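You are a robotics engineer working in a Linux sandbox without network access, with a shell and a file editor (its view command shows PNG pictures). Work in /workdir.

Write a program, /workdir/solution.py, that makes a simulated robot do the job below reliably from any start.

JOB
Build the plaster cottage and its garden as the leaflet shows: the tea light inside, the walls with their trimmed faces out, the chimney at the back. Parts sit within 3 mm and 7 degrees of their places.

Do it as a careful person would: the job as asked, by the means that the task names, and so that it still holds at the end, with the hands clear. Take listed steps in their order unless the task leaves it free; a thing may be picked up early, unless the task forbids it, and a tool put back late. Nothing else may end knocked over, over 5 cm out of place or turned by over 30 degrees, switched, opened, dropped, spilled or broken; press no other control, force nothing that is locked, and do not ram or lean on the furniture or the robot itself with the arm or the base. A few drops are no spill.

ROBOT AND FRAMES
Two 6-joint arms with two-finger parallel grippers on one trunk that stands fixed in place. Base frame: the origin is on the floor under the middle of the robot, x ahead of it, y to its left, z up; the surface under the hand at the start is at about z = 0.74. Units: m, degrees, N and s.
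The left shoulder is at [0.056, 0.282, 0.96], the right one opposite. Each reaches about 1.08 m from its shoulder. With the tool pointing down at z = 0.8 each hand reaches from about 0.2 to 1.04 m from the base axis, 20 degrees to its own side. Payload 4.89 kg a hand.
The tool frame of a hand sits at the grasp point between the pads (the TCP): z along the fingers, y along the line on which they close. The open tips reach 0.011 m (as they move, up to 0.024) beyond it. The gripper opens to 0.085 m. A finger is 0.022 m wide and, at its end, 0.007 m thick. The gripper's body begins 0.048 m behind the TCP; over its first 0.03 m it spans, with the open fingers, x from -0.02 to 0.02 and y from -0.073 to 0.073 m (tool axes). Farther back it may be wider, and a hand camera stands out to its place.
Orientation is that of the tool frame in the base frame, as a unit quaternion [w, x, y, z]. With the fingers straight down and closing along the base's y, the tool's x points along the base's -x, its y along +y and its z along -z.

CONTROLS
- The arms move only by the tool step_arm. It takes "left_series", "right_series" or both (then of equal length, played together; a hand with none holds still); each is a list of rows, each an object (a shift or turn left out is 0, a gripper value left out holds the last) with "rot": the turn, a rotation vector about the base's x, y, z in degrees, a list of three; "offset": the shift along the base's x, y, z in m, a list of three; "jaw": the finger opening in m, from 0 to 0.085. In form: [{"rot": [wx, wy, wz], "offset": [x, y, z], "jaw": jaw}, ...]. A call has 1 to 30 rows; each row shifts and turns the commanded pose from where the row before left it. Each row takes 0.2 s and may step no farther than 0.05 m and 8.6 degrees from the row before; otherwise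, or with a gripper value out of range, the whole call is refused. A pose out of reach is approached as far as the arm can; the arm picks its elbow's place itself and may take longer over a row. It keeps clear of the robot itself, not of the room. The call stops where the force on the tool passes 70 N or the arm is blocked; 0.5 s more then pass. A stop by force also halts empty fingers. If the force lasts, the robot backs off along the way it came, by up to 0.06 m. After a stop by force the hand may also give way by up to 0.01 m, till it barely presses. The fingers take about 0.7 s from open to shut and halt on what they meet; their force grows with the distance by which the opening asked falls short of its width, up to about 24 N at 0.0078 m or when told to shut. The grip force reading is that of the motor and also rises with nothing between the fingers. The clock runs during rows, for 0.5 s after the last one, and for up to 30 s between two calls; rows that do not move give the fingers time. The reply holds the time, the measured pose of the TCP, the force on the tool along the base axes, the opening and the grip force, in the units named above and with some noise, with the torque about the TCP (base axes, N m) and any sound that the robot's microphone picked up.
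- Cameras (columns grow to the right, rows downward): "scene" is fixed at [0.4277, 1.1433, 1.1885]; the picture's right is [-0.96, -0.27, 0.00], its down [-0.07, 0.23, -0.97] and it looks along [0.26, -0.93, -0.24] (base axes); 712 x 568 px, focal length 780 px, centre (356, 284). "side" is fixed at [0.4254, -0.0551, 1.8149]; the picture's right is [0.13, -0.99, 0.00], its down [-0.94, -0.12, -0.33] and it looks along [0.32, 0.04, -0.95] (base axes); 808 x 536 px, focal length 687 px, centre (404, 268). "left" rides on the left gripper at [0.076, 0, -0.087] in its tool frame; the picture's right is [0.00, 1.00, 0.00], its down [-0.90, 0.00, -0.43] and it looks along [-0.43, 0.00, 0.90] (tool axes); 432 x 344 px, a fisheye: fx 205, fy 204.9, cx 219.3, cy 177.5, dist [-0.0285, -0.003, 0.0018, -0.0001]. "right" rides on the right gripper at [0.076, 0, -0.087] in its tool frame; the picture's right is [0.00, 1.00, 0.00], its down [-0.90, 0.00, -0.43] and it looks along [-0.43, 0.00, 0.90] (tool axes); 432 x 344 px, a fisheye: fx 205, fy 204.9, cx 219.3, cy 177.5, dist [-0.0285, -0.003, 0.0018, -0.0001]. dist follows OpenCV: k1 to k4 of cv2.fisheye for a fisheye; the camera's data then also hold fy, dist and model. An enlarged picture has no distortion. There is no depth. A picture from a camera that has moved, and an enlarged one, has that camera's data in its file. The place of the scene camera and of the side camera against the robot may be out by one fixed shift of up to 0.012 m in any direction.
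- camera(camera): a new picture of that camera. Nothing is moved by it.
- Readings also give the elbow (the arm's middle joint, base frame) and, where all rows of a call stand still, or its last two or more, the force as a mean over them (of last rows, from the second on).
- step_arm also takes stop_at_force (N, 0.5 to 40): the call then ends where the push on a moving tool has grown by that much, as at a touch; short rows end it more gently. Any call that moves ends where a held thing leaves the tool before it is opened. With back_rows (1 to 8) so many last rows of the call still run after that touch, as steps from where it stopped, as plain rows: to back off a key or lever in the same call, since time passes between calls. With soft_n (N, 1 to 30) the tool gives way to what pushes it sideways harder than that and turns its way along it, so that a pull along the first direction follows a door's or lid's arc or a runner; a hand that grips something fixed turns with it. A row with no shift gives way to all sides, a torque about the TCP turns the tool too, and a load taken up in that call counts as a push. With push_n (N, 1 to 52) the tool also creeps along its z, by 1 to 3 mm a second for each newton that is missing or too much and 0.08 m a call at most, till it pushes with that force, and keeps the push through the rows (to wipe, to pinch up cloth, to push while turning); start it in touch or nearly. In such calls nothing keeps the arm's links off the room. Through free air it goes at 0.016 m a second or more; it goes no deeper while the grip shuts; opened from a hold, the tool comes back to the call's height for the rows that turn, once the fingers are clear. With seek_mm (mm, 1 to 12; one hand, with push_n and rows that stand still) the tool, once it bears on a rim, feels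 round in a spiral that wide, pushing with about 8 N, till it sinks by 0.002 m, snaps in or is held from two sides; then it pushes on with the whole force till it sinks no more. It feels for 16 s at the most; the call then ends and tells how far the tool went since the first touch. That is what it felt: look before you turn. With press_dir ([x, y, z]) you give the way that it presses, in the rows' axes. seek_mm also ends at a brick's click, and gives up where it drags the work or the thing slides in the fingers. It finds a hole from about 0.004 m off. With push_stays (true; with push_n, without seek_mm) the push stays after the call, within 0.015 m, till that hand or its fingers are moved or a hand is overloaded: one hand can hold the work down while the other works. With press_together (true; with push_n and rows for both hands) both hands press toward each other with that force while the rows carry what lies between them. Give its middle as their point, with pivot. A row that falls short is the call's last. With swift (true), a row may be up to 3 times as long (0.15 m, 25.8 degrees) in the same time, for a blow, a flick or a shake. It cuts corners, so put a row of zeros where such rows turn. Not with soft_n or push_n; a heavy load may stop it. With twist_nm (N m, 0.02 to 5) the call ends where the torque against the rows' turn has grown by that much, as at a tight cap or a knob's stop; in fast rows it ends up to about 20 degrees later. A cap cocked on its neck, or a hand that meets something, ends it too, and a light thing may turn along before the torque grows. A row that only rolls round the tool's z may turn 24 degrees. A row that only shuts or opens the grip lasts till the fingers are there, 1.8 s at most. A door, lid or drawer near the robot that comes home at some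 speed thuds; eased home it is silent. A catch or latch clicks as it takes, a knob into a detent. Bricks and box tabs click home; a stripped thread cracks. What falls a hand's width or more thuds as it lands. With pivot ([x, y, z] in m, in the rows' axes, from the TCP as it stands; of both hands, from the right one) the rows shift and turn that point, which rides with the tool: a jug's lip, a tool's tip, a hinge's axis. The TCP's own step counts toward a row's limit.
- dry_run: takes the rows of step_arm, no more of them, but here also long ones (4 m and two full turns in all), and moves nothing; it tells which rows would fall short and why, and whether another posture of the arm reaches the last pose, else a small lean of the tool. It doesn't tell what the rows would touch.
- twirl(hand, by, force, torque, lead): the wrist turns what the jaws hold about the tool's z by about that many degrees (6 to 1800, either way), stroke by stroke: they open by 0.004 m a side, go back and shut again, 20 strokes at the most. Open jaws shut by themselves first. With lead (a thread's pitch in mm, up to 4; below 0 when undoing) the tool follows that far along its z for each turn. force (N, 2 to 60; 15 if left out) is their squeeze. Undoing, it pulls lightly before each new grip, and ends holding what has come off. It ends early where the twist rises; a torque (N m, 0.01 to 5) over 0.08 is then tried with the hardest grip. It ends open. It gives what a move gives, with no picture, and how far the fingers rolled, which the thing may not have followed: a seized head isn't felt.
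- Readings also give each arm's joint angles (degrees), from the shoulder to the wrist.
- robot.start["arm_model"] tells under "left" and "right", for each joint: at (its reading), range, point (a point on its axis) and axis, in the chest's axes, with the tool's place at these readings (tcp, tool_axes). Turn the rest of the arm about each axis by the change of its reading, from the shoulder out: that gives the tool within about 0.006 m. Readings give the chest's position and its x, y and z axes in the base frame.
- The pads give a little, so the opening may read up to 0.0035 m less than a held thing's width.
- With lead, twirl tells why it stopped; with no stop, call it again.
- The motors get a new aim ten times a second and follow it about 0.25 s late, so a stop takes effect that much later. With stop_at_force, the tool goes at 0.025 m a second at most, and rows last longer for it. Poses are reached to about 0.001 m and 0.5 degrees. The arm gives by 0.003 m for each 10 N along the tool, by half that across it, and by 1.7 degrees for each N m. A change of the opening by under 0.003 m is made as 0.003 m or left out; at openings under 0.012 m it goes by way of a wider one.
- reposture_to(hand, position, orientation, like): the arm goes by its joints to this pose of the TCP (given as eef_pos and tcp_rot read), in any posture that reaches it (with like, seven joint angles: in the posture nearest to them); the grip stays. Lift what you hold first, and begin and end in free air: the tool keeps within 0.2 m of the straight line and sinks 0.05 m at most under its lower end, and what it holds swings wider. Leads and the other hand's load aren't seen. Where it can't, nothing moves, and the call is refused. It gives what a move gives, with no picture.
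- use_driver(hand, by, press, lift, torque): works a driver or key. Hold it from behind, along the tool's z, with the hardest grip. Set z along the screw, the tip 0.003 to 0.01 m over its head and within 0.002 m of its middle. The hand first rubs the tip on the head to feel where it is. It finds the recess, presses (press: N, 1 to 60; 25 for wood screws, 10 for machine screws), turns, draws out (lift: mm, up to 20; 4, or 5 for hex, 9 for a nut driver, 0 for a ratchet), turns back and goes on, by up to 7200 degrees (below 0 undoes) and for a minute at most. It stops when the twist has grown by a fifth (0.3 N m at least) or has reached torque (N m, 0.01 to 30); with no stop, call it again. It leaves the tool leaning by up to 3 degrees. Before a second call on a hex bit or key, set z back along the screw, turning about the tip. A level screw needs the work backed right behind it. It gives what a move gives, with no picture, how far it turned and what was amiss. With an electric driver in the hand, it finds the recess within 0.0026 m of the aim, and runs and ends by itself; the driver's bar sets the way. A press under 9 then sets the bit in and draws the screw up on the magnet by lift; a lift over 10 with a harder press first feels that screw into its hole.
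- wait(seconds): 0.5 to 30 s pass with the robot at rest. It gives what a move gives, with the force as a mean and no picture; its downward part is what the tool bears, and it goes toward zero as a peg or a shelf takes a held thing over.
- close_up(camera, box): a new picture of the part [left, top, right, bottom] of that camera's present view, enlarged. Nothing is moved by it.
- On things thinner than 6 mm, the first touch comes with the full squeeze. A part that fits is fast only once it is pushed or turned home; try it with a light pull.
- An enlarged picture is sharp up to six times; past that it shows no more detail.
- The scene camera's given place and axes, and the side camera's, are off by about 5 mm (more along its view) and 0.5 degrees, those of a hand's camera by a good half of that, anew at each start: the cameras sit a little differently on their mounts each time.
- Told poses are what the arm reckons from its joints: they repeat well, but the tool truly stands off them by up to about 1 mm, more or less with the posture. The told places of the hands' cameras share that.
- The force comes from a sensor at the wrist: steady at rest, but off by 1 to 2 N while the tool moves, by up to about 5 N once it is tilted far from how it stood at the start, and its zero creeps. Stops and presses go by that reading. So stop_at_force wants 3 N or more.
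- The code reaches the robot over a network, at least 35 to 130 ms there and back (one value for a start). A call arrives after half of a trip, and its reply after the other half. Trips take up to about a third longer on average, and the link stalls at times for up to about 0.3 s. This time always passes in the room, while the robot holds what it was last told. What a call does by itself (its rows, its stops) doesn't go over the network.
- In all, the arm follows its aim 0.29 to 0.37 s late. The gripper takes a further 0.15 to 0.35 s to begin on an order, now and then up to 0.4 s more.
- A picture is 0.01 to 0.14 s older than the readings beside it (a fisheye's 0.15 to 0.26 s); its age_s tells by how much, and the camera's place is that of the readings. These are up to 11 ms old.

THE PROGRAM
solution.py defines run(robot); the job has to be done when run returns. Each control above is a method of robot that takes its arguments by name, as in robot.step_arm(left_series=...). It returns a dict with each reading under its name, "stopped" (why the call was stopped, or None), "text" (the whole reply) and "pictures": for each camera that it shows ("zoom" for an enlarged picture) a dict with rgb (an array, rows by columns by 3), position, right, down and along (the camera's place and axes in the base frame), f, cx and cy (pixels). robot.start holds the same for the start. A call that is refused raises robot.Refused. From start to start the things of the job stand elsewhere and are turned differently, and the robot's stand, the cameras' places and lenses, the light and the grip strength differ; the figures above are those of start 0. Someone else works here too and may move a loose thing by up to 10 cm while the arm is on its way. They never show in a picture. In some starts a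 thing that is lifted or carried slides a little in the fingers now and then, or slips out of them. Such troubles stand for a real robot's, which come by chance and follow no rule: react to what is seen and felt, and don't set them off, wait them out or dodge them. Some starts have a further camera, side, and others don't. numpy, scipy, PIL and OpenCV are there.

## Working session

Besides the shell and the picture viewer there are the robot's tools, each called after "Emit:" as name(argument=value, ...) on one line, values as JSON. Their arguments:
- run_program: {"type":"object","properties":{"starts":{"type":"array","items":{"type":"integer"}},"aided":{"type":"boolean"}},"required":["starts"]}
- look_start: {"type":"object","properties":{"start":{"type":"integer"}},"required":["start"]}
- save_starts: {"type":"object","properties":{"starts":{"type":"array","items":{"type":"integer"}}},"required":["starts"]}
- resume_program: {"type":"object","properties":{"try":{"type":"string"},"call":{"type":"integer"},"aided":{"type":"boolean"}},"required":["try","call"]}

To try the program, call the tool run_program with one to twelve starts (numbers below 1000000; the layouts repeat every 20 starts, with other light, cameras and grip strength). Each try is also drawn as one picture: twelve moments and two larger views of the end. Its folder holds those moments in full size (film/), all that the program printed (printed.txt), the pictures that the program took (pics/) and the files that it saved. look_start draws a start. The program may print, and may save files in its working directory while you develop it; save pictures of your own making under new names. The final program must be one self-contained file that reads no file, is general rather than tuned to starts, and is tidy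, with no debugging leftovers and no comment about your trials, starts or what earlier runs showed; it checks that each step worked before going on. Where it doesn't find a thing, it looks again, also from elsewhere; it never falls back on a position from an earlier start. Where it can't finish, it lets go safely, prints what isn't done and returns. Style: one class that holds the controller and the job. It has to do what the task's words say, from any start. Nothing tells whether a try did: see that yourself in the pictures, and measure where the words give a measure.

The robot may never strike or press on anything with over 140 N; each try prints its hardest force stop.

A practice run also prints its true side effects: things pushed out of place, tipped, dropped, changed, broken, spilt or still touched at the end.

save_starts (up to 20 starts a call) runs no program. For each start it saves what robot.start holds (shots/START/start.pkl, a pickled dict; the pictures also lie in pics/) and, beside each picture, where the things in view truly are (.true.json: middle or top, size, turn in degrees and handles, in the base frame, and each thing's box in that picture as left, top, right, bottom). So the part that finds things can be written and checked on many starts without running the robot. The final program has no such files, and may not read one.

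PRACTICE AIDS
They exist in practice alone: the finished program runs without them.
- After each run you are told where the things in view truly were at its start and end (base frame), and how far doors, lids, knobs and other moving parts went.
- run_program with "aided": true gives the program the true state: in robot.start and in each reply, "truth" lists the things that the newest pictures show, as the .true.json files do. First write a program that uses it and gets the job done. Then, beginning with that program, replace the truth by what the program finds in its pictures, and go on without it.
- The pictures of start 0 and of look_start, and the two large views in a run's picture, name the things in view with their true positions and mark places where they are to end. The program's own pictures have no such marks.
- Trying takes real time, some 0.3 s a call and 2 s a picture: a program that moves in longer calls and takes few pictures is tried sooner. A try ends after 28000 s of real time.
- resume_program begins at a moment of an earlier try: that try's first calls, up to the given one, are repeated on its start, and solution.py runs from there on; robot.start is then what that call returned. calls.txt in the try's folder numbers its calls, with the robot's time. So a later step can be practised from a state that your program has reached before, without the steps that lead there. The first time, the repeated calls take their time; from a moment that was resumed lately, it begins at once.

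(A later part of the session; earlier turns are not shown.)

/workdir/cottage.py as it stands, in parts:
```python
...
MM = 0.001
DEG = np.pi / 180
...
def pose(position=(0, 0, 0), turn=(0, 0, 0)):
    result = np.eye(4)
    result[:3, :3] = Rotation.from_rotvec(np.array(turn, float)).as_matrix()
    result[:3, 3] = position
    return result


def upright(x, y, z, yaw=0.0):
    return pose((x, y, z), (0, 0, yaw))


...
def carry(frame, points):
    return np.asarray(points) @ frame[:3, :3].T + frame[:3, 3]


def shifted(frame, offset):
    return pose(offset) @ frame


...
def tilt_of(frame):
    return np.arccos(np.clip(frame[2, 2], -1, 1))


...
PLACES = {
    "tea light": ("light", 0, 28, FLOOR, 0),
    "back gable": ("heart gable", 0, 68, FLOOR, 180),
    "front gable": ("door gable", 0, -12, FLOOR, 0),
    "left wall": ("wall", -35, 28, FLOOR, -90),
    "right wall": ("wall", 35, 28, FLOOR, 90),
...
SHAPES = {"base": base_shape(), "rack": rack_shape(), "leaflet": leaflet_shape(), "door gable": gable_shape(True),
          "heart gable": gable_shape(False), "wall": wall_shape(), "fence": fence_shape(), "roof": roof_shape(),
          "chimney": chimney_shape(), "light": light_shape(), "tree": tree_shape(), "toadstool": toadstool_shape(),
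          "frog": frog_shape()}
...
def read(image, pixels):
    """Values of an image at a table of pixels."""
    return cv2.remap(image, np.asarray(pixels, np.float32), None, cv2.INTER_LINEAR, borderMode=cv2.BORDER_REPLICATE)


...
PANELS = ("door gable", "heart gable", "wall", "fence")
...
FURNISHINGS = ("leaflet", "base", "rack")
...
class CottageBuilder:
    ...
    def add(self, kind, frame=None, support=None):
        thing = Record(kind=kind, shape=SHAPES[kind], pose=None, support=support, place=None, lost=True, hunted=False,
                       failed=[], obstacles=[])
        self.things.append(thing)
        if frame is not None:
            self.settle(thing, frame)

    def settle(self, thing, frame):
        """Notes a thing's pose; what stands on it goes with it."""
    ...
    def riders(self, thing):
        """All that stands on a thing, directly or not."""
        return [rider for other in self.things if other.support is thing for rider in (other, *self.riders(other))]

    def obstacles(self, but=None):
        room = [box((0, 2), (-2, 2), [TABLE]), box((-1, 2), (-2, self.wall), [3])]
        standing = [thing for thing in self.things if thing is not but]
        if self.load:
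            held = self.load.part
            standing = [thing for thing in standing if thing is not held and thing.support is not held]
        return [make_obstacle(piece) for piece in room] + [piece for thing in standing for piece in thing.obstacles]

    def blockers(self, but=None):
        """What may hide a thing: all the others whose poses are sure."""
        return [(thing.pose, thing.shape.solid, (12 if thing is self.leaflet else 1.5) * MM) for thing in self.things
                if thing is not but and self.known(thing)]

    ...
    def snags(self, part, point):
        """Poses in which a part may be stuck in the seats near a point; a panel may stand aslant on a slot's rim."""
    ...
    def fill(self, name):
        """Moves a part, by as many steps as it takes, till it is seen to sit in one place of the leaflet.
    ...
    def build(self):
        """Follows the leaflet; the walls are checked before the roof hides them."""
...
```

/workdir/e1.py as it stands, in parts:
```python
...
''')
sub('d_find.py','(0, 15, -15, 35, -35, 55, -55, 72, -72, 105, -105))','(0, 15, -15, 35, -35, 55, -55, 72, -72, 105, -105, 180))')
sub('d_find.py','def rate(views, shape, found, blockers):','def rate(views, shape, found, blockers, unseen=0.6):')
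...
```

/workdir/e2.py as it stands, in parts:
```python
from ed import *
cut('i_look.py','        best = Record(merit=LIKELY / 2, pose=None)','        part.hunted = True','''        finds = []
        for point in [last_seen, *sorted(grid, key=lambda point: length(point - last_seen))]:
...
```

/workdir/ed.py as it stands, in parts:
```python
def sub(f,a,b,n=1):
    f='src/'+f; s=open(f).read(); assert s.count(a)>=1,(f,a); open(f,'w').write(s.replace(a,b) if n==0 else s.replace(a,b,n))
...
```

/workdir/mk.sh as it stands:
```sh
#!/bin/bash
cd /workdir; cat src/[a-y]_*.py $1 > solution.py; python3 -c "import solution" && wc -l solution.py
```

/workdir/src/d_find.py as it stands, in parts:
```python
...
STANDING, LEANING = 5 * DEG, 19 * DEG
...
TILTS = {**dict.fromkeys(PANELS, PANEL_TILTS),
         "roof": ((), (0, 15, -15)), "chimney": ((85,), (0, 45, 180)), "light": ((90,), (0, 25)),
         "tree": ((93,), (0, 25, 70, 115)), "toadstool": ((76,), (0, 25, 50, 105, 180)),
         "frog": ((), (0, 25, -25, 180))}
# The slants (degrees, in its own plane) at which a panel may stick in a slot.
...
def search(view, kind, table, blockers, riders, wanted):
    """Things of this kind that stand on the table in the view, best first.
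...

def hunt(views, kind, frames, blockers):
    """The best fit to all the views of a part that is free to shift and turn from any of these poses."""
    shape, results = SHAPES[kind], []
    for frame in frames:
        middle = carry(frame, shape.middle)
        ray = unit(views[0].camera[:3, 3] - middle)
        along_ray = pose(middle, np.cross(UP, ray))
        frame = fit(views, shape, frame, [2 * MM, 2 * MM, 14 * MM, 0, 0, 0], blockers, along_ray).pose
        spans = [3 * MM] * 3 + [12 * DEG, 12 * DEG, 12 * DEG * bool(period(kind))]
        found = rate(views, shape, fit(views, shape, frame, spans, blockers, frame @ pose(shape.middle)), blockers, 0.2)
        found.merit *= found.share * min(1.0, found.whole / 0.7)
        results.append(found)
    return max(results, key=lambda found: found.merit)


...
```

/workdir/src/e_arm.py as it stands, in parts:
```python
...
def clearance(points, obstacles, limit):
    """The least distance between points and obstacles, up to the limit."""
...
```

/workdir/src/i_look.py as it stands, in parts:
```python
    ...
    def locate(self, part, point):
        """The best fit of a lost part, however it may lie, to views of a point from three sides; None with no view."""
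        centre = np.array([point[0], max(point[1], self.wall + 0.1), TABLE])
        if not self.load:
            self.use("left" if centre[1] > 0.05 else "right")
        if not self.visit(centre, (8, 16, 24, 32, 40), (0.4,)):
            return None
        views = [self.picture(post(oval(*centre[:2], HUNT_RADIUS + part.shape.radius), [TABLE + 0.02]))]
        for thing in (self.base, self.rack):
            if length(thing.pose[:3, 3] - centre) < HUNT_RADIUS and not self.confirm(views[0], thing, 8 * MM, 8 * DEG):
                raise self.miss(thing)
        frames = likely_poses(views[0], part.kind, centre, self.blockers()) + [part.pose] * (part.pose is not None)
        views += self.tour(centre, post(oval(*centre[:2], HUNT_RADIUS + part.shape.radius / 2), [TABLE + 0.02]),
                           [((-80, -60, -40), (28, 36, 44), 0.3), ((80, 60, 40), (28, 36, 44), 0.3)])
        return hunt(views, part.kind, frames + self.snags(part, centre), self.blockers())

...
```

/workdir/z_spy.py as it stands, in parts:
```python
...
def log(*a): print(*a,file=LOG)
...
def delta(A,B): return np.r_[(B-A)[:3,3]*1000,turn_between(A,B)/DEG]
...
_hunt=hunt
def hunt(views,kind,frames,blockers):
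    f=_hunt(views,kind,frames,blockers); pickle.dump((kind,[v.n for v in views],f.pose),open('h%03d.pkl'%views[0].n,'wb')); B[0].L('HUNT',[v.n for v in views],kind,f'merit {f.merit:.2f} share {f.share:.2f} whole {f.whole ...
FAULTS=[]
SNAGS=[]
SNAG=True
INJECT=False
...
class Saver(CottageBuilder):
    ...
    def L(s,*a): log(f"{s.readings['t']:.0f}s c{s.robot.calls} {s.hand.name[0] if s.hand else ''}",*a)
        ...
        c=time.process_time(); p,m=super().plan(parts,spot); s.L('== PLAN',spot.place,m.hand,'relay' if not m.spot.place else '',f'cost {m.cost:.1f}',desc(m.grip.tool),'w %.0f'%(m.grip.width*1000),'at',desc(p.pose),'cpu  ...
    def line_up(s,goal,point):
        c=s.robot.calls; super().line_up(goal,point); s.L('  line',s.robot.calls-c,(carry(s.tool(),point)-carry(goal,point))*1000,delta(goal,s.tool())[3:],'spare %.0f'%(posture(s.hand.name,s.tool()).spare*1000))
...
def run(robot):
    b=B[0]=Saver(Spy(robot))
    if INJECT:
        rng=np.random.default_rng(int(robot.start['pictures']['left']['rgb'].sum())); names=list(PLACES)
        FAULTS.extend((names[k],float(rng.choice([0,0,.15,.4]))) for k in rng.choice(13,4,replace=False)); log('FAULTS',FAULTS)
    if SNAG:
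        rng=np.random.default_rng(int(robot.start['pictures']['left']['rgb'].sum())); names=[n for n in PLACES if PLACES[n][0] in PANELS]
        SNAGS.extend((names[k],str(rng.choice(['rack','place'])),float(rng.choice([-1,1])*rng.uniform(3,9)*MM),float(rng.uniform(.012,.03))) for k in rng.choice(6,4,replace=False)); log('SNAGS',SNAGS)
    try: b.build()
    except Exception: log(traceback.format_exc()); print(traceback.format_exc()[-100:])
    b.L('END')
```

View /workdir/m.png

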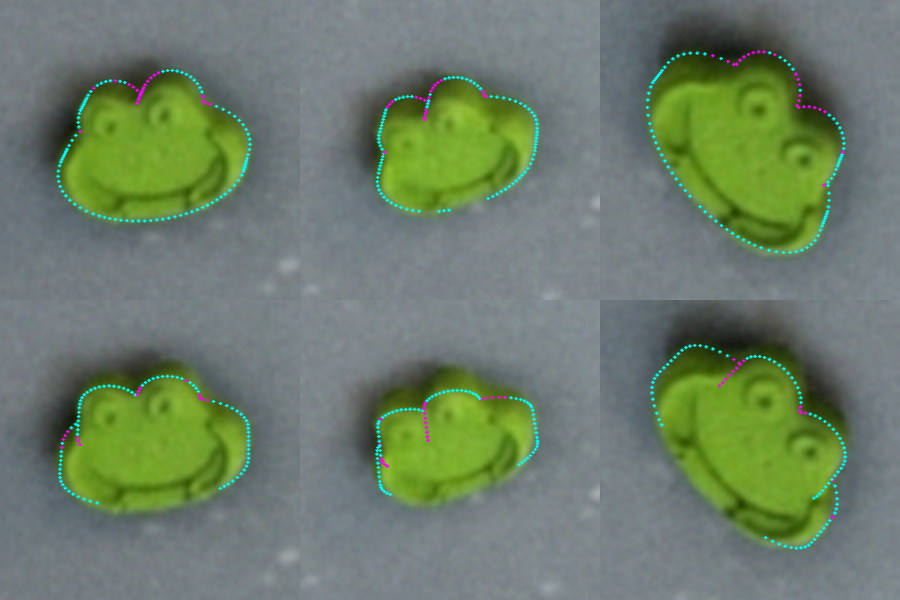

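```bash
cd /workdir && cp -r src src_bak8 && cat src/f_plan.py && sed -n 1,205p src/a_geom.py && cat ed.py
```

```text
# ---------------------------------------------------------------- choosing grips

# Ways to take each kind: the point between the pads (mm), the turn of the line on which they close (degrees from y),
# the width, how far the tips reach past the point and how far the pads may sit to one side (mm), and a handicap.
GABLE_GRIPS = [((0, 0, 66), 0, 10, 14, 0, 0), ((20, 0, 56), 0, 10, 12, 0, 0.4), ((-20, 0, 56), 0, 10, 12, 0, 0.4)]
GRIPS = {
    "door gable": GABLE_GRIPS,
    "heart gable": GABLE_GRIPS,
    "wall": [((0, 0, 42), 0, 10, 11, 0, 0), ((16, 0, 44), 0, 10, 11, 0, 0.4), ((-16, 0, 44), 0, 10, 11, 0, 0.4)],
    "fence": [((0, 0, 26), 0, 8, 10, 0, 0), ((13, 0, 26), 0, 8, 10, 0, 0.4), ((-13, 0, 26), 0, 8, 10, 0, 0.4),
              ((0, 0, 26), 90, 61, 8, 3, 2)],
    "roof": [((0, 0, 64), 90, 22, 8, 4, 0), ((0, 18, 64), 90, 22, 8, 4, 1), ((0, -18, 64), 90, 22, 8, 4, 1)],
    "chimney": [((0, 0, 25), 0, 24.8, 8, 4, 0)],
    "light": [((0, 0, 14.5), 0, 35.5, 4.5, 6, 0)],
    "tree": [((0, 0, 42), 0, 32, 8, 5, 0)],
    "toadstool": [((0, 0, 24), 0, 32, 7, 5, 0)],
    "frog": [((0, 2.75, 6.5), 0, 28, 3, 2, 0), ((0, 0, 6.5), 90, 38.2, 3, 6.5, 1.5)],
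}
# Further ways to take a fallen part: the height of the point on it, the line on which the pads close, the width.
LOW_GRIPS = {"door gable": [(42, X, 80)], "heart gable": [(42, X, 80)], "wall": [(30, X, 68), (28, UP, 56)],
             "fence": [(22, X, 61), (19.5, UP, 39)], "roof": [], "chimney": [(25, X, 24.8)], "light": [(11, X, 35.5)],
             "tree": [(40, X, 32)], "toadstool": [(24, X, 32)], "frog": [(5, X, 38.2)]}
LOW_DEPTHS, MOST_CANT = (1, 2, 3.2, 6), 20 * DEG
LEANS = (0, *(sign * lean for lean in (5, 10, 16, 22, 28, 35, 42, 50) for sign in (1, -1)))
# A roof that no square grip reaches is fetched nearer with the pads canted on its ridge.
CANTS = {"roof": (0, 6, -6, 11, -11, 16, -16)}
PLAY, LEAST_ROOM, HOVER = 9 * MM, 1.2 * MM, 60 * MM
CHANGE_OF_HANDS, FAILED_BEFORE, RELAY = 0.4, 1.5, 5.0
# For each sort of seat: how far over it a part begins to enter, under which height it is surely in, how widely the
# hand may feel round for it (mm), and how many plain touches come first, since a spiral can twist a panel in the grip.
FITS = {"round": (8, 5.5, 4, 0), "panel": (8, 5.5, 3, 9), "fence": (8, 5.5, 3, 1), "chimney": (9, 6.5, 4, 0),
        "roof": (14, 6, 0, 0), "frog": (4, 10, 0, 0), "table": (8, 20, 0, 0)}


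def make_spot(support, seat, sort, place=None):
    entry, home, seek, touches = FITS.get(sort, FITS["panel" if period(sort) else "round"])
    return Record(support=support, seat=seat, place=place, entry=entry * MM, home=home * MM, seek=seek, touches=touches)


def symmetries(kind):
    return [upright(0, 0, 0, yaw) for yaw in np.arange(0, 359 * DEG, period(kind) or 15 * DEG)]


@lru_cache(maxsize=None)
def usual_grips(kind):
    """Every grip that suits a standing part of a kind, with the tool's pose in the part's axes."""
    own = [make_obstacle(piece + UP) for piece in SHAPES[kind].pieces]
    grips = []
    for (point, axis, width, depth, aside, handicap), cant in product(GRIPS[kind], CANTS.get(kind, [0])):
        point, width, depth = np.array(point) * MM, (width + abs(cant) * 0.15) * MM, depth * MM
        opening = width + PLAY + abs(cant) * 0.35 * MM
        yaws = (axis, axis + 180) if period(kind) > np.pi else (axis,)
        for yaw, lean, side in product(yaws, LEANS, [0] if cant else {0, aside, -aside}):
            tool = upright(*point, yaw * DEG) @ pose(turn=(cant * DEG, 0, 0)) @ pointing_down(0, lean * DEG)
            tool = tool @ pose((side * MM, 0, depth - tip_reach(width)))
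            too_low = max(0.0, point[2] - depth - carry(tool, gripper(width).skin)[:, 2].min() - abs(cant) * 0.3 * MM)
            tool = shifted(tool, UP * too_low)
            skin = carry(shifted(tool, UP), gripper(opening).skin)
            if too_low < 0.4 * depth and clearance(skin, own, 0.01) > LEAST_ROOM:
                cost = handicap + 0.3 * bool(side) + 2 * too_low / depth + abs(cant)
                grips += [Record(tool=turn @ tool, width=width, opening=opening, handicap=cost, canted=bool(cant))
                          for turn in symmetries(kind)]
    return grips


def grips_for(kind, frame):
    """The usual grips, and for a fallen part those from above with the pads' lowest corner a little under the point."""
    grips = list(usual_grips(kind))
    if tilt_of(frame) <= STANDING:
        return grips
    for (height, axis, width), sign, lean, depth in product(LOW_GRIPS[kind], (1, -1), LEANS, LOW_DEPTHS):
        across, width = frame[:3, :3] @ axis * sign, width * MM
        yaw, cant = np.arctan2(-across[0], across[1]), np.arcsin(across[2])
        point = upright(*carry(frame, UP * height * MM), yaw) @ pose(turn=X * cant)
        tool = pointing_down(0, lean * DEG)
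        pad = carry(tool, gripper_pieces(width)[0])
        lowest = pad[:, 2].min()
        tool = shifted(tool, (-pad[pad[:, 2] < lowest + 8 * MM, 0].mean(), 0, -lowest - depth * MM))
        tool, opening = invert(frame) @ point @ tool, min(width + PLAY, WIDEST)
        skin = carry(tool, gripper(opening).skin)
        if all(outside(planes, skin).min() > LEAST_ROOM for planes in SHAPES[kind].solid.planes):
            handicap = 2 / depth + 2 * (tilt_of(frame) < LEANING)
            grips.append(Record(tool=tool, width=width, opening=opening, handicap=handicap, canted=False))
    return grips


def crowding(scene, hand, frame, grip):
    """The cost of the tight fit among the scene's obstacles when the part is gripped at this pose."""
    tool = frame @ grip.tool
    key = (hand, grip.opening, (np.round(tool, 4) + 0.0).tobytes())
    if key not in scene.known:
        skin = np.vstack([gripper(grip.width).skin, gripper(grip.opening).skin])
        room = room_for(hand, tool, skin, scene.obstacles, 0.015)
        scene.known[key] = (3 * MM / room) ** 2 if room > LEAST_ROOM else np.inf
    return scene.known[key]


def best_move(scene, start, spots, limit, grips=None, hands=HANDS):
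    """The cheapest hand, grip and spot for taking the part from start, if any costs less than the limit."""
    grips, best = grips or grips_for(scene.kind, start), None
    grips = [grip for grip in grips
             if abs((start @ grip.tool)[2, 1]) < np.sin(MOST_CANT) and not (grip.canted and spots[0].place)]
    if not grips:
        return None
    seats = [(spot, spot.seat @ turn) for spot in spots for turn in symmetries(scene.kind)]
    frames = np.array([start] + [spot.support.pose @ seat for spot, seat in seats])
    tools = frames[:, None] @ np.array([grip.tool for grip in grips])
    usable = (np.abs(tools[..., 2, 1]) < np.sin(MOST_CANT)) & (tools[..., 2, 2] < -np.cos(MOST_TILT))
    usable &= usable[0]
    failures = [sum(np.allclose(grip.tool, other.tool, atol=0.25) for other in scene.failed) for grip in grips]
    handicaps = FAILED_BEFORE * np.array(failures) + [grip.handicap for grip in grips]
    for hand in hands:
        strains = np.full(usable.shape, np.inf)
        strains[usable] = np.maximum(strain(hand, tools[usable]), strain(hand, shifted(tools[usable], UP * HOVER)) / 2)
        bounds = strains[0] + strains[1:] + handicaps + CHANGE_OF_HANDS * (hand != scene.hand)
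        for j, k in zip(*np.unravel_index(np.argsort(bounds, axis=None), bounds.shape)):
            if not bounds[j, k] < limit:
                break
            cost = bounds[j, k] + crowding(scene, hand, start, grips[k])
            if cost < limit:
                cost += crowding(scene, hand, frames[j + 1], grips[k])
            if cost < limit:
                best, limit = Record(hand=hand, grip=grips[k], spot=seats[j][0], seat=seats[j][1], cost=cost), cost
    return best


def first_move(scene, start, goals, rests):
    """The move to one of the goals, or to one of the resting spots where two moves are much easier than one."""
    best, grips = best_move(scene, start, goals, np.inf), grips_for(scene.kind, start)
    limit = (best.cost if best else 200) - RELAY
    for rest in rests if limit > 0 else ():
        first = best_move(scene, start, [rest], limit, grips)
        second = first and best_move(scene, rest.support.pose @ first.seat, goals, limit - first.cost)
        if second:
            best, limit = first, first.cost + second.cost
            best.cost = limit + RELAY
    return best
"""Builds the plaster cottage and its garden with two arms and their hand cameras.

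Every thing is a small solid model. Colours say roughly where it stands and its edges say exactly
where. For each part a planner picks a hand and a grip that reach both ends of the move clear of
everything else, by way of a resting place where no single grip does.
"""
from functools import lru_cache
from itertools import permutations, product, takewhile
from types import SimpleNamespace as Record

import cv2
import numpy as np
from numpy.lib.stride_tricks import sliding_window_view
from scipy.spatial import ConvexHull
from scipy.spatial.transform import Rotation

MM = 0.001
DEG = np.pi / 180
X, Y, UP = np.eye(3)
HANDS = ("right", "left")


# ---------------------------------------------------------------- poses (4 x 4 matrices)

def pose(position=(0, 0, 0), turn=(0, 0, 0)):
    result = np.eye(4)
    result[:3, :3] = Rotation.from_rotvec(np.array(turn, float)).as_matrix()
    result[:3, 3] = position
    return result


def upright(x, y, z, yaw=0.0):
    return pose((x, y, z), (0, 0, yaw))


def invert(frame):
    return np.linalg.inv(frame)


def carry(frame, points):
    return np.asarray(points) @ frame[:3, :3].T + frame[:3, 3]


def shifted(frame, offset):
    return pose(offset) @ frame


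def turn_between(first, second):
    """Rotation vector, in outer axes, that takes the first pose to the second."""
    return Rotation.from_matrix(second[:3, :3] @ first[:3, :3].T).as_rotvec()


def blend(first, second, share):
    result = pose(turn=turn_between(first, second) * share) @ first
    result[:3, 3] = first[:3, 3] + (second - first)[:3, 3] * share
    return result


def heading(frame):
    return np.arctan2(frame[1, 0], frame[0, 0])


def tilt_of(frame):
    return np.arccos(np.clip(frame[2, 2], -1, 1))


def way_up(tool):
    """The steepest way that leaves what lies between the pads untouched."""
    return unit(UP - tool[:3, 1] * tool[2, 1])


def wrap(angle, period=2 * np.pi):
    return (angle + period / 2) % period - period / 2


def length(vectors):
    return np.linalg.norm(vectors, axis=-1)


def unit(vectors):
    return vectors / np.maximum(length(vectors), 1e-12)[..., None]


def pointing_down(yaw=0.0, lean=0.0):
    """Tool axes with the camera toward the robot at yaw 0; lean swings the fingers away from the camera."""
    return pose(turn=(0, 0, yaw)) @ pose(turn=(0, np.pi - lean, 0))


# ---------------------------------------------------------------- solid models (drawn in mm, kept in m)

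def box(xs, ys, zs):
    return np.array(list(product(xs, ys, zs)), float)


def slab(outline, ys):
    return np.array([(x, y, z) for x, z in outline for y in ys], float)


def post(outline, zs):
    return np.array([(x, y, z) for x, y in outline for z in zs], float)


def oval(x, y, rx, ry=None, count=32):
    angles = np.arange(count) * 2 * np.pi / count
    return np.c_[x + rx * np.cos(angles), y + (ry or rx) * np.sin(angles)]


def oblong(x, y, half_x, half_y, corner=0.0):
    signs = [(1, 1), (-1, 1), (-1, -1), (1, -1)]
    steps = np.linspace(0, np.pi / 2, 7) if corner else [0.0]
    return np.array([(x + sx * (half_x - corner) + corner * np.cos(k * np.pi / 2 + a),
                      y + sy * (half_y - corner) + corner * np.sin(k * np.pi / 2 + a))
                     for k, (sx, sy) in enumerate(signs) for a in steps])


def lathe(profile):
    return np.vstack([post(oval(0, 0, radius), [z]) for radius, z in profile])


def ring_edges(points, normal):
    """Edges (from, to, normal, normal, only as an outline) of a flat painted figure."""
    return [(a, b, normal, normal, False) for a, b in zip(points, np.roll(points, -1, axis=0))]


def hull_planes(points):
    """Rows (normal, offset) of the faces of a convex piece; negative values are inside."""
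    return np.unique(np.round(ConvexHull(points).equations, 6), axis=0)


def outside(planes, points):
    """Roughly how far points lie outside a convex piece."""
    return (points @ planes[:, :3].T + planes[:, 3]).max(axis=-1)


def hull_edges(points):
    hull = ConvexHull(points)
    edges = []
    for face, (corners, neighbours) in enumerate(zip(hull.simplices, hull.neighbors)):
        for k, other in enumerate(neighbours):
            first, second = hull.equations[face, :3], hull.equations[other, :3]
            if other > face and first @ second < np.cos(DEG):
                a, b = points[np.delete(corners, k)]
                edges.append((a, b, first, second, first @ second > np.cos(40 * DEG)))
    return edges


def sample_edges(edges, spacing):
    """Rows (point, direction, normal, normal, only as an outline) spread along the edges."""
    rows = []
    for a, b, first, second, outline_only in edges:
        a, b = np.array(a, float), np.array(b, float)
        count = max(1, round(length(b - a) / spacing))
        rows += [np.r_[a + (b - a) * (k + 0.5) / count, unit(b - a), first, second, outline_only] for k in range(count)]
    return np.array(rows).reshape(-1, 13)


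def sample_faces(points, count):
    """Rows (point, normal) spread over the surface of a convex piece."""
    hull = ConvexHull(points)
    corners = points[hull.simplices]
    areas = length(np.cross(corners[:, 1] - corners[:, 0], corners[:, 2] - corners[:, 0]))
    faces = np.searchsorted(np.cumsum(areas) / areas.sum(), (np.arange(count) + 0.5) / count)
    shares = np.random.default_rng(0).dirichlet((1, 1, 1), count)
    return np.c_[np.einsum("nk,nkd->nd", shares, corners[faces]), hull.equations[faces, :3]]


def spots(points, normal):
    return np.c_[points, np.tile(normal, (len(points), 1))]


def make_solid(pieces):
    """The faces of convex pieces, with a ball round each."""
    centres = np.array([(piece.min(axis=0) + piece.max(axis=0)) / 2 for piece in pieces])
    return Record(planes=[hull_planes(piece) for piece in pieces], centres=centres,
                  radii=np.array([length(piece - centre).max() for piece, centre in zip(pieces, centres)]))


def make_shape(pieces, spacing, colours=(), painted=(), drawn=(), bulk=(), rounded=False):
    """A model of convex pieces.

    colours names the colour of the first pieces, painted adds (colour, spots) and drawn further edges;
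    the pieces in bulk take up room but lend no edges, and a rounded thing shows only its outline.
    """
    planes = [hull_planes(piece) for piece in pieces]

    def on_the_surface(rows, index):
        for other, faces in enumerate(planes):
            if other != index:
                rows = rows[outside(faces, rows[:, :3]) > 0.05]
        return rows

    edges = np.vstack([on_the_surface(sample_edges(hull_edges(piece), spacing), k) for k, piece in enumerate(pieces)]
                      + [sample_edges(drawn, spacing)])
    marks = {}
    for k, colour in enumerate(colours):
        marks.setdefault(colour, []).append(on_the_surface(sample_faces(pieces[k], 160), k))
    for colour, rows in painted:
        marks.setdefault(colour, []).append(rows)
    pieces = [piece * MM for piece in (*pieces, *bulk)]
    corners = np.vstack(pieces)
    middle = (corners.min(axis=0) + corners.max(axis=0)) / 2
    return Record(points=edges[:, :3] * MM, directions=edges[:, 3:6], first=edges[:, 6:9], second=edges[:, 9:12],
                  outline_only=(edges[:, 12] > 0) | rounded, pieces=pieces, solid=make_solid(pieces),
                  marks={colour: np.vstack(rows) * [MM, MM, MM, 1, 1, 1] for colour, rows in marks.items()},
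                  corners=corners, middle=middle, radius=length(corners - middle).max())
def sub(f,a,b,n=1):
    f='src/'+f; s=open(f).read(); assert s.count(a)>=1,(f,a); open(f,'w').write(s.replace(a,b) if n==0 else s.replace(a,b,n))
def cut(f,a,b,new):
    f='src/'+f; s=open(f).read(); i=s.index(a); j=s.index(b,i) if b else len(s); open(f,'w').write(s[:i]+new+s[j:])
```

```bash
cd /workdir && ls runs/*/h*.pkl | wc -l; grep -h "HUNT" runs/0[3-5]*/log.txt | awk '{for(i=1;i<=NF;i++) if($i=="merit"){print $(i-1), "tilt", $(i+7), "true", $NF, "merit", $(i+1)}}' | sort | awk '{k=$1; a[k]=a[k] " " $3 "/" $5 "(" $7 ")"} END{for(k in a) print k":"a[k]}' | cut -c1-1500
```

```text
211
light: 0/0(0.45) 0/0(0.45) 0/0(0.51) 0/0(0.66) 1/0(0.36) 1/0(0.53) 1/0(0.53) 1/0(0.60) 1/0(0.61) 23/0(0.09) 4/0(0.73) 83/0(0.09) 87/0(0.05) 88/0(0.06) 88/0(0.09) 88/0(0.09) 89/0(0.07) 89/0(0.24) 90/0(0.04) 90/0(0.06) 90/0(0.07) 90/0(0.10) 90/0(0.11) 91/0(0.06) 91/0(0.08) 91/0(0.08) 91/0(0.09) 91/0(0.10) 92/0(0.08) 93/0(0.14) 94/0(0.04)
gable: 0/0(0.18) 0/0(0.27) 0/0(0.76) 0/0(0.78) 0/0(0.81) 0/0(0.82) 0/0(0.83) 0/0(0.83) 0/0(0.84) 0/0(0.84) 0/0(0.85) 0/0(0.90) 0/0(0.90) 0/0(0.91) 0/0(0.91) 0/0(0.92) 0/0(0.92) 0/0(0.93) 0/0(0.94) 1/0(0.15) 1/0(0.19) 1/0(0.21) 1/0(0.25) 1/0(0.27) 1/0(0.27) 1/0(0.32) 1/0(0.81) 1/0(0.82) 1/0(0.88) 1/0(0.88) 1/0(0.89) 1/0(0.90) 1/0(0.90) 1/0(0.90) 1/0(0.91) 1/0(0.91) 10/0(0.05) 10/0(0.15) 10/0(0.44) 100/101(0.71) 101/0(0.06) 101/0(0.26) 101/0(0.29) 101/0(0.31) 101/0(0.31) 101/0(0.35) 102/0(0.28) 102/0(0.31) 102/0(0.33) 102/0(0.35) 102/0(0.39) 102/0(0.40) 103/0(0.27) 103/0(0.28) 103/0(0.28) 103/0(0.28) 103/0(0.31) 103/0(0.37) 103/0(0.37) 103/0(0.38) 103/0(0.40) 103/0(0.41) 104/0(0.10) 104/0(0.27) 104/0(0.27) 104/0(0.27) 104/0(0.27) 104/0(0.28) 104/0(0.28) 104/0(0.32) 104/0(0.39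) 104/0(0.42) 106/0(0.07) 106/0(0.07) 106/0(0.07) 106/0(0.33) 108/0(0.05) 11/0(0.15) 11/0(0.16) 11/0(0.25) 11/0(0.27) 11/0(0.27) 110/0(0.38) 12/0(0.13) 12/0(0.13) 12/0(0.15) 12/0(0.16) 12/0(0.28) 13/0(0.08) 13/0(0.10) 13/0(0.12) 13/0(0.15) 13/0(0.35) 13/0(0.36) 13/0(0.41) 13/0(0.43) 13/0(0.46) 14/0(0.04) 14/0(0.05) 14/0(0.05) 14/0(0.07) 14/0(0.16) 14/0(0.27) 15/0(0.23) 15/0(0.43) 16/0(0.24) 166/0(0.21) 169/0(0.05) 169/0(0.05) 17/0(0.17) 17/0(0.36) 173/0(0.15) 178/0(0.01) 18/0(0.07) 18/0(0.32) 18/0(0.47) 19/0(0.04) 19/0(0.10) 19/0(0.10) 19/0(0.21) 19/0(0.48) 2/0(0.07) 2/0(0.23) 2/0(0.30) 2/0(0.71) 20/0(0.06) 20/0(0.09) 20/0(0.09) 20/0(0.10) 20/0(0.10) 20/0(0.16) 20/0(0.23) 20/0(0.23) 20/0(0.29) 20/0(0.41) 21
fence: 10/180(0.03) 11/11(0.41) 11/11(0.42) 11/11(0.45) 11/11(0.52) 12/11(0.45) 13/11(0.45) 14/180(0.15) 17/180(0.15) 21/180(0.05) 23/180(0.10) 26/0(0.20) 26/0(0.31) 6/0(0.51) 7/11(0.39) 9/11(0.41) 9/11(0.49) 9/8(0.51) 9/9(0.45)
chimney: 0/0(0.60) 172/85(0.06) 173/85(0.01) 174/85(0.12) 177/85(0.03) 178/85(0.01) 178/85(0.04) 178/85(0.06) 179/85(0.01) 2/0(0.70) 40/85(0.06) 45/85(0.01) 45/85(0.05) 56/85(0.15) 58/85(0.07) 84/85(0.08) 84/85(0.21) 85/85(0.04) 85/85(0.27) 87/85(0.02) 88/85(0.03)
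frog: 1/0(0.75) 177/0(0.56) 177/0(0.58) 179/0(0.57) 179/0(0.59) 27/0(0.64) 28/0(0.55)
wall: 0/0(0.76) 0/0(0.78) 0/0(0.85) 0/0(0.87) 1/0(0.28) 1/0(0.69) 1/0(0.74) 1/0(0.78) 1/0(0.82) 1/30(0.09) 100/90(0.52) 100/90(0.56) 100/90(0.57) 100/90(0.60) 110/110(0.66) 13/90(0.07) 14/90(0.02) 16/30(0.16) 17/90(0.13) 18/30(0.18) 18/30(0.18) 19/0(0.09) 19/90(0.17) 20/30(0.21) 22/0(0.18) 22/90(0.01) 22/90(0.15) 22/90(0.22) 23/0(0.07) 25/0(0.02) 25/0(0.22) 25/90(0.19) 26/0(0.15) 27/0(0.19) 27/0(0.35) 27/90(0.27) 28/0(0.27) 28/30(0.10) 3/0(0.20) 30/0(0.30) 30/30(0.37) 30/90(0.25) 31/30(0.35) 31/30(0.36) 32/0(0.40) 32/0(0.40) 32/0(0.41) 33/0(0.39) 33/30(0.34) 36/30(0.30) 37/30(0.35) 37/90(0.25) 38/0(0.18) 38/0(0.31) 59/0(0.19) 6/0(0.03) 6/90(0.02) 7/0(0.16) 70/90(0.17) 8/9(0.78) 89/90(0.54) 89/90(0.69) 89/90(0.73) 9/10(0.79) 90/0(0.12) 90/90(0.15) 90/90(0.16) 90/90(0.47) 90/90(0.51) 90/90(0.69) 91/90(0.14) 95/90(0.11) 99/90(0.56)
tree: 0/0(0.83) 0/0(0.85) 0/0(0.89)
roof: 0/0(0.59) 0/0(0.60) 0/0(0.68) 0/0(0.69) 1/0(0.45)
toadstool: 1/0(0.65) 78/76(0.50) 78/76(0.57) 80/76(0.46)
```

```bash
cd /workdir && python3 - <<'E'
from ed import *
sub('d_find.py','"frog": ((), (0, 25, -25, 180))}','"frog": ((), (0, 25, -25))}')
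sub('d_find.py','''def hunt(views, kind, frames, blockers):
    """The best fit to all the views of a part that is free to shift and turn from any of these poses."""
''','''def credence(kind, frame, props):
    """How likely a part is to rest so: most stand, and one that leans on none of the props can only lie flat."""
    if tilt_of(frame) < 2 * STANDING:
        return 1.0
    flat = any(abs(tilt_of(frame) - tilt * DEG) < 2 * STANDING for tilt in (*TILTS[kind][0], 180))
    return 0.9 if flat or clearance(carry(frame, SHAPES[kind].points), props, 0.01) < 5 * MM else 0.6


def hunt(views, kind, frames, blockers, props):
    """The best fit to all the views of a part that is free to shift and turn from any of these poses."""
''')
sub('d_find.py','found.merit *= found.share * min(1.0, found.whole / 0.7)\n        results.append','found.merit *= found.share * min(1.0, found.whole / 0.7) * credence(kind, found.pose, props)\n        results.append')
sub('i_look.py','return hunt(views, part.kind, frames + self.snags(part, centre), self.blockers())','return hunt(views, part.kind, frames + self.snags(part, centre), self.blockers(), self.obstacles(part)[1:])')
E
sed -n 1,100p src/e_arm.py; ls runs/*/h*.pkl | cut -d/ -f2 | cut -d_ -f1 | uniq -c
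```

```text
# ---------------------------------------------------------------- the arms and the room around them

SHOULDERS = {"right": np.array([0.06, -0.42, 0.96]), "left": np.array([0.06, 0.42, 0.96])}
UPPER_ARM, FOREARM, WRIST_ASIDE, WRIST_AHEAD, HAND_LENGTH = 0.425, 0.392, 0.134, 0.1, 0.242
LINK_RADIUS, MOST_ROLL, MOST_TILT, LEAST_SPARE = 0.06, 168 * DEG, 56 * DEG, 5 * MM
ROW_SHIFT, ROW_TURN, ROWS_A_CALL = 0.045, 8.2 * DEG, 30


def wrist_axes(hand, positions, along):
    """The wrist's centre, the axis that leads to it, and the normal of the arm's plane toward the outside."""
    side = np.sign(SHOULDERS[hand][1])
    wrist = positions - HAND_LENGTH * along
    out = wrist - SHOULDERS[hand]
    bearing = np.arctan2(out[..., 1], out[..., 0]) + side * np.arcsin(np.minimum(WRIST_ASIDE / length(out[..., :2]), 1))
    across = np.stack([-np.sin(bearing), np.cos(bearing), np.zeros_like(bearing)], axis=-1)
    return wrist, unit(np.cross(along, across)), side * across


def posture(hand, tools):
    """For tool poses: the reach to spare, the last joint's roll, the tool's tilt and points along the links."""
    along, facing = tools[..., :3, 2], -tools[..., :3, 0]
    wrist, ahead, outward = wrist_axes(hand, tools[..., :3, 3], along)
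    bend = wrist - WRIST_AHEAD * ahead
    end = bend + WRIST_ASIDE * outward
    span = length(end - SHOULDERS[hand])[..., None]
    way = (end - SHOULDERS[hand]) / span
    foot = np.minimum((span ** 2 + UPPER_ARM ** 2 - FOREARM ** 2) / (2 * span), UPPER_ARM)
    elbow = SHOULDERS[hand] + foot * way + np.sqrt(UPPER_ARM ** 2 - foot ** 2) * unit(UP - way * way[..., 2:])
    return Record(spare=UPPER_ARM + FOREARM - span[..., 0], tilt=np.arccos(np.clip(-along[..., 2], -1, 1)),
                  roll=np.arctan2((facing * np.cross(along, ahead)).sum(axis=-1), (facing * ahead).sum(axis=-1)),
                  links=np.stack([wrist, bend, end, (2 * end + elbow) / 3, (end + 2 * elbow) / 3, elbow], axis=-2))


def strain(hand, tools):
    """How awkward tool poses are for the arm; endless where it can't take them."""
    arm = posture(hand, tools)
    cost = (arm.tilt / (22 * DEG)) ** 2 + (0.015 / np.maximum(arm.spare, 1e-6)) ** 2 + (arm.roll / (170 * DEG)) ** 2
    return np.where((arm.spare > LEAST_SPARE) & (np.abs(arm.roll) < MOST_ROLL) & (arm.tilt < MOST_TILT), cost, np.inf)


def within_reach(hand, tool, spare=0.015):
    """The pose, drawn level toward the shoulder as far as the arm needs."""
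    inward = unit((SHOULDERS[hand] - tool[:3, 3]) * [1, 1, 0]) * 3 * MM
    for _ in range(120):
        if posture(hand, tool).spare >= spare:
            break
        tool = shifted(tool, inward)
    return tool


def between(hand, start, end, step=ROW_SHIFT):
    """Poses on a straight line, a row apart, that roll the way round which the last joint allows."""
    rolls = posture(hand, np.array([start, end])).roll
    count = max(1, int(np.ceil(length(end[:3, 3] - start[:3, 3]) / step)))
    while True:
        shares = np.linspace(0, 1, count + 1)[:, None]
        positions, along = (start[:3, k] + shares * (end[:3, k] - start[:3, k]) for k in (3, 2))
        along, roll = unit(along), rolls[0] + shares * (rolls[1] - rolls[0])
        ahead = wrist_axes(hand, positions, along)[1]
        facing = np.cos(roll) * ahead + np.sin(roll) * np.cross(along, ahead)
        tools = np.tile(np.eye(4), (count + 1, 1, 1))
        tools[:, :3] = np.stack([-facing, np.cross(facing, along), along, positions], axis=-1)
        widest = Rotation.from_matrix(tools[1:, :3, :3] @ tools[:-1, :3, :3].transpose(0, 2, 1)).magnitude().max()
        if widest <= ROW_TURN:
            return list(tools[1:])
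        count = max(count + 1, int(count * widest / ROW_TURN))


def make_obstacle(corners):
    """A convex piece together with all that lies under it, so that the way up from a clear pose is clear too."""
    corners = np.vstack([corners, corners * [1, 1, 0]])
    return Record(planes=hull_planes(corners), low=corners.min(axis=0), high=corners.max(axis=0))


def clearance(points, obstacles, limit):
    """The least distance between points and obstacles, up to the limit."""
    least, low, high = limit, points.min(axis=0) - limit, points.max(axis=0) + limit
    for obstacle in obstacles:
        if (obstacle.low < high).all() and (obstacle.high > low).all():
            near = points[((points > obstacle.low - limit) & (points < obstacle.high + limit)).all(axis=1)]
            least = min(least, outside(obstacle.planes, near).min(initial=limit))
    return least


def room_for(hand, tools, skin, obstacles, limit=0.03):
    """The least clearance of the arm's links and of points that ride on the tool, over all these poses."""
    tools = np.reshape(tools, (-1, 4, 4))
    points = skin @ tools[:, :3, :3].transpose(0, 2, 1) + tools[:, None, :3, 3]
    links = posture(hand, tools).links.reshape(-1, 3)
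    return min(clearance(points.reshape(-1, 3), obstacles, limit),
               clearance(links, obstacles, limit + LINK_RADIUS) - LINK_RADIUS)


def aimed_at(target, yaw, tilt, distance, off_axis=16 * DEG):
    """The tool pose whose camera sees the target from that distance, along a ray tilted from the vertical."""
    tool = pointing_down(yaw, tilt - off_axis)
    ray = np.array([-np.sin(off_axis), 0, np.cos(off_axis)])
    return shifted(tool, target - carry(tool, CAMERA_PLACE + distance * ray))
     12 004
     91 031
     61 032
      5 040
     42 053
```

```bash
cd /workdir && python3 - <<'E'
from ed import *
sub('d_find.py','"frog": ((), (0, 25, -25))}','"frog": ((), (0,))}')
E
grep -E "(hover|confirm).*err \[" runs/0[2-5]*/log.txt | python3 -c "
import sys,re
import numpy as np
seen=set()
for l in sys.stdin:
    m=re.search(r'err \[([^\]]*)\]',l)
    e=np.array(m.group(1).split(),float)
    run=l.split('/')[1]
    if np.hypot(*e[:2])>15 and run not in seen and not run.startswith(('031','032','040')):
        seen.add(run); print(l.strip()[:170])
"
```

```text
runs/020_start13/log.txt:549s c334 r v92 confirm fence FAIL merit 0.13 share 0.26 n 431 d [-0.9  0.6  0.3] err [-46.   95.2  -0.4] yaw 0.2 tilt 0
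runs/029_start114/log.txt:432s c265 r v74 hover frog share 0.01 merit 0.00 n 108 [-0.1  0.1 -0. ] err [38.2 41.5  0.1] yaw -8.3 tilt 0
runs/029_start118/log.txt:485s c301 r v83 hover frog share 0.00 merit 0.00 n 107 [ 0.1 -0.1  0. ] err [  9.3 -53.7   0.1] yaw 1.0 tilt 0
runs/029_start119/log.txt:239s c144 r v41 confirm wall FAIL merit 0.01 share 0.01 n 254 d [-2.5  4.4  1. ] err [-108.1 -153.6   -8.1] yaw -79.0 tilt 0
runs/030_start120/log.txt:292s c166 l v66 confirm heart gable  merit 0.93 share 0.95 n 205 d [-0.4 -0.2 -0.2] err [-52.7  98.9   0.1] yaw 179.8 tilt 0
runs/030_start121/log.txt:89s c59 r v22 confirm heart gable  merit 0.94 share 0.96 n 269 d [ 1.7 -0.4 -0.7] err [ 11.5 113.4   0.1] yaw 180.0 tilt 0
runs/030_start122/log.txt:95s c67 r v25 confirm heart gable  merit 0.89 share 0.92 n 269 d [ 0.4  0.4 -0.3] err [-19.8 109.6   0.1] yaw -179.8 tilt 0
runs/030_start123/log.txt:169s c111 l v42 confirm heart gable  merit 0.86 share 0.88 n 237 d [ 0.5 -0.2  0.1] err [ 34.8 108.5   0.1] yaw -180.0 tilt 0
runs/030_start124/log.txt:286s c163 l v64 confirm heart gable  merit 0.90 share 0.93 n 214 d [ 0.8 -0.9 -0.2] err [ 29.8 109.1   0.1] yaw 179.8 tilt 0
runs/030_start125/log.txt:100s c68 r v25 confirm heart gable  merit 0.91 share 0.94 n 269 d [ 1.1  0.2 -0.5] err [ -9.1 111.6   0.1] yaw 179.6 tilt 0
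runs/030_start126/log.txt:102s c67 l v25 confirm rack FAIL merit 0.11 share 0.20 n 117 d [0.1 0.1 0.2] err [ -4.6 -18.1   0. ] yaw -0.2 tilt 0
runs/030_start127/log.txt:113s c79 l v32 confirm heart gable  merit 0.89 share 0.92 n 236 d [-0.4 -0.2  0.3] err [ -7.5 111.3   0.1] yaw -179.4 tilt 0
runs/053_start150/log.txt:592s c310 r v83 hover frog share 0.00 merit 0.00 n 109 [ 0.1 -0.   0. ] err [-31.1  73.2   0.1] yaw 6.7 tilt 0
runs/053_start153/log.txt:274s c154 l v46 confirm wall FAIL merit 0.02 share 0.08 n 178 d [ 0.4 -0.3  0.1] err [ -0.2 -22.9  14.1] yaw -70.7 tilt 90
runs/053_start170/log.txt:364s c195 r v55 confirm wall FAIL merit 0.03 share 0.24 n 207 d [ 0.2  1.6 -3.3] err [-0.9 30.5 14.1] yaw -2.4 tilt 90
runs/053_start41/log.txt:337s c184 r v62 hover door gable share 0.08 merit 0.03 n 302 [ 0.  -0.1 -0. ] err [54.6 49.7  0. ] yaw 2.2 tilt 90
```

```bash
cd /workdir && python3 - <<'E'
s=open('z_spy.py').read()
s=s.replace("def hunt(views,kind,frames,blockers):\n    f=_hunt(views,kind,frames,blockers);","def hunt(views,kind,frames,blockers,props):\n    f=_hunt(views,kind,frames,blockers,props);")
s=s.replace("SNAG=True","SNAG=False\nMOVE=True\nMOVED=[]")
s=s.replace("    def line_up(s,goal,point):","""    def fill(s,name):
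        for f in [f for f in MOVED if f[0]==name]:
            MOVED.remove(f); rng=np.random.default_rng(s.robot.calls)
            ts=[t for t in s.things if t.kind==f[1] and not t.place and not t.support]
            for t in ts:
                obs=[o for u in s.things if u is not t and u not in s.riders(t) for o in u.obstacles]
                for _ in range(200):
                    a=rng.uniform(0,6.3); T=shifted(t.pose@upright(0,0,0,rng.uniform(-1,1)*(10 if t.kind not in FURNISHINGS else 4)*DEG),np.array([np.cos(a),np.sin(a),0])*rng.uniform(.015,.1 if t.kind not in FURNISHINGS else .05))
                    if clearance(carry(T,t.shape.points),obs,.02)>.008 and T[0,3]>.55 and T[1,3]>s.wall+.05:
                        s.L('INJECT moved',t.kind,delta(t.pose,T)); s.settle(t,T); break
        super().fill(name)
    def line_up(s,goal,point):""")
s=s.replace("    try: b.build()","""    if MOVE:
        rng=np.random.default_rng(int(robot.start['pictures']['left']['rgb'].sum())); names=list(PLACES)
        MOVED.extend((n,PLACES[n][0]) for n in names if PLACES[n][0] not in PANELS and n!='right tree')
        MOVED.append((names[rng.integers(1,13)],'base')); MOVED.append((names[rng.choice([1,2,3,4,11,12])],'rack')); log('MOVED',MOVED)
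    try: b.build()""")
open('z_spy.py','w').write(s)
E
./mk.sh z_spy.py; awk 'length>120' src/*.py; cat chk.py
```

```text
2090 solution.py
# last known truth of each part against its place on the base
import sys
from dev import *
def check(ts):
    base=[t for t in ts if t['name']=='garden base'][0]; B=upright(*base['centre'][:2],TABLE,base['yaw']*DEG); out=[]
    for name,(kind,x,y,z,yaw) in PLACES.items():
        goal=B@upright(x*MM,y*MM,z*MM,yaw*DEG); c=carry(goal,SHAPES[kind].middle)
        cand=[t for t in ts if NAMES.get(t['name'])==kind]
        if not cand: continue
        t=min(cand,key=lambda t:length(c-t['centre'])); e=B[:3,:3].T@(np.array(t['centre'])-c)*1000
        a=wrap(t['yaw']*DEG-heading(goal),period(kind) or 1e-9)/DEG
        out.append((name,e,a,t.get('tilt',0)))
    return out
if __name__=='__main__':
  for d in sorted(glob.glob(f'runs/{sys.argv[1]}_start*'),key=lambda d:int(d.split('start')[1])):
    fs=sorted(glob.glob(d+'/v*.pkl')); seen={}
    for f in fs[-12:]:
        ts=load(f)['truth']
        if any(t['name']=='garden base' for t in ts):
            for name,e,a,tilt in check(ts):
                if length(e)<25 or name not in seen: seen[name]=(e,a,tilt)
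    print(d.split('start')[1],'|','; '.join(f'{n} {np.round(e,1)} {a:.0f} t{t}' for n,(e,a,t) in seen.items() if length(e)>2.0 or abs(a)>4 or t>2))
```

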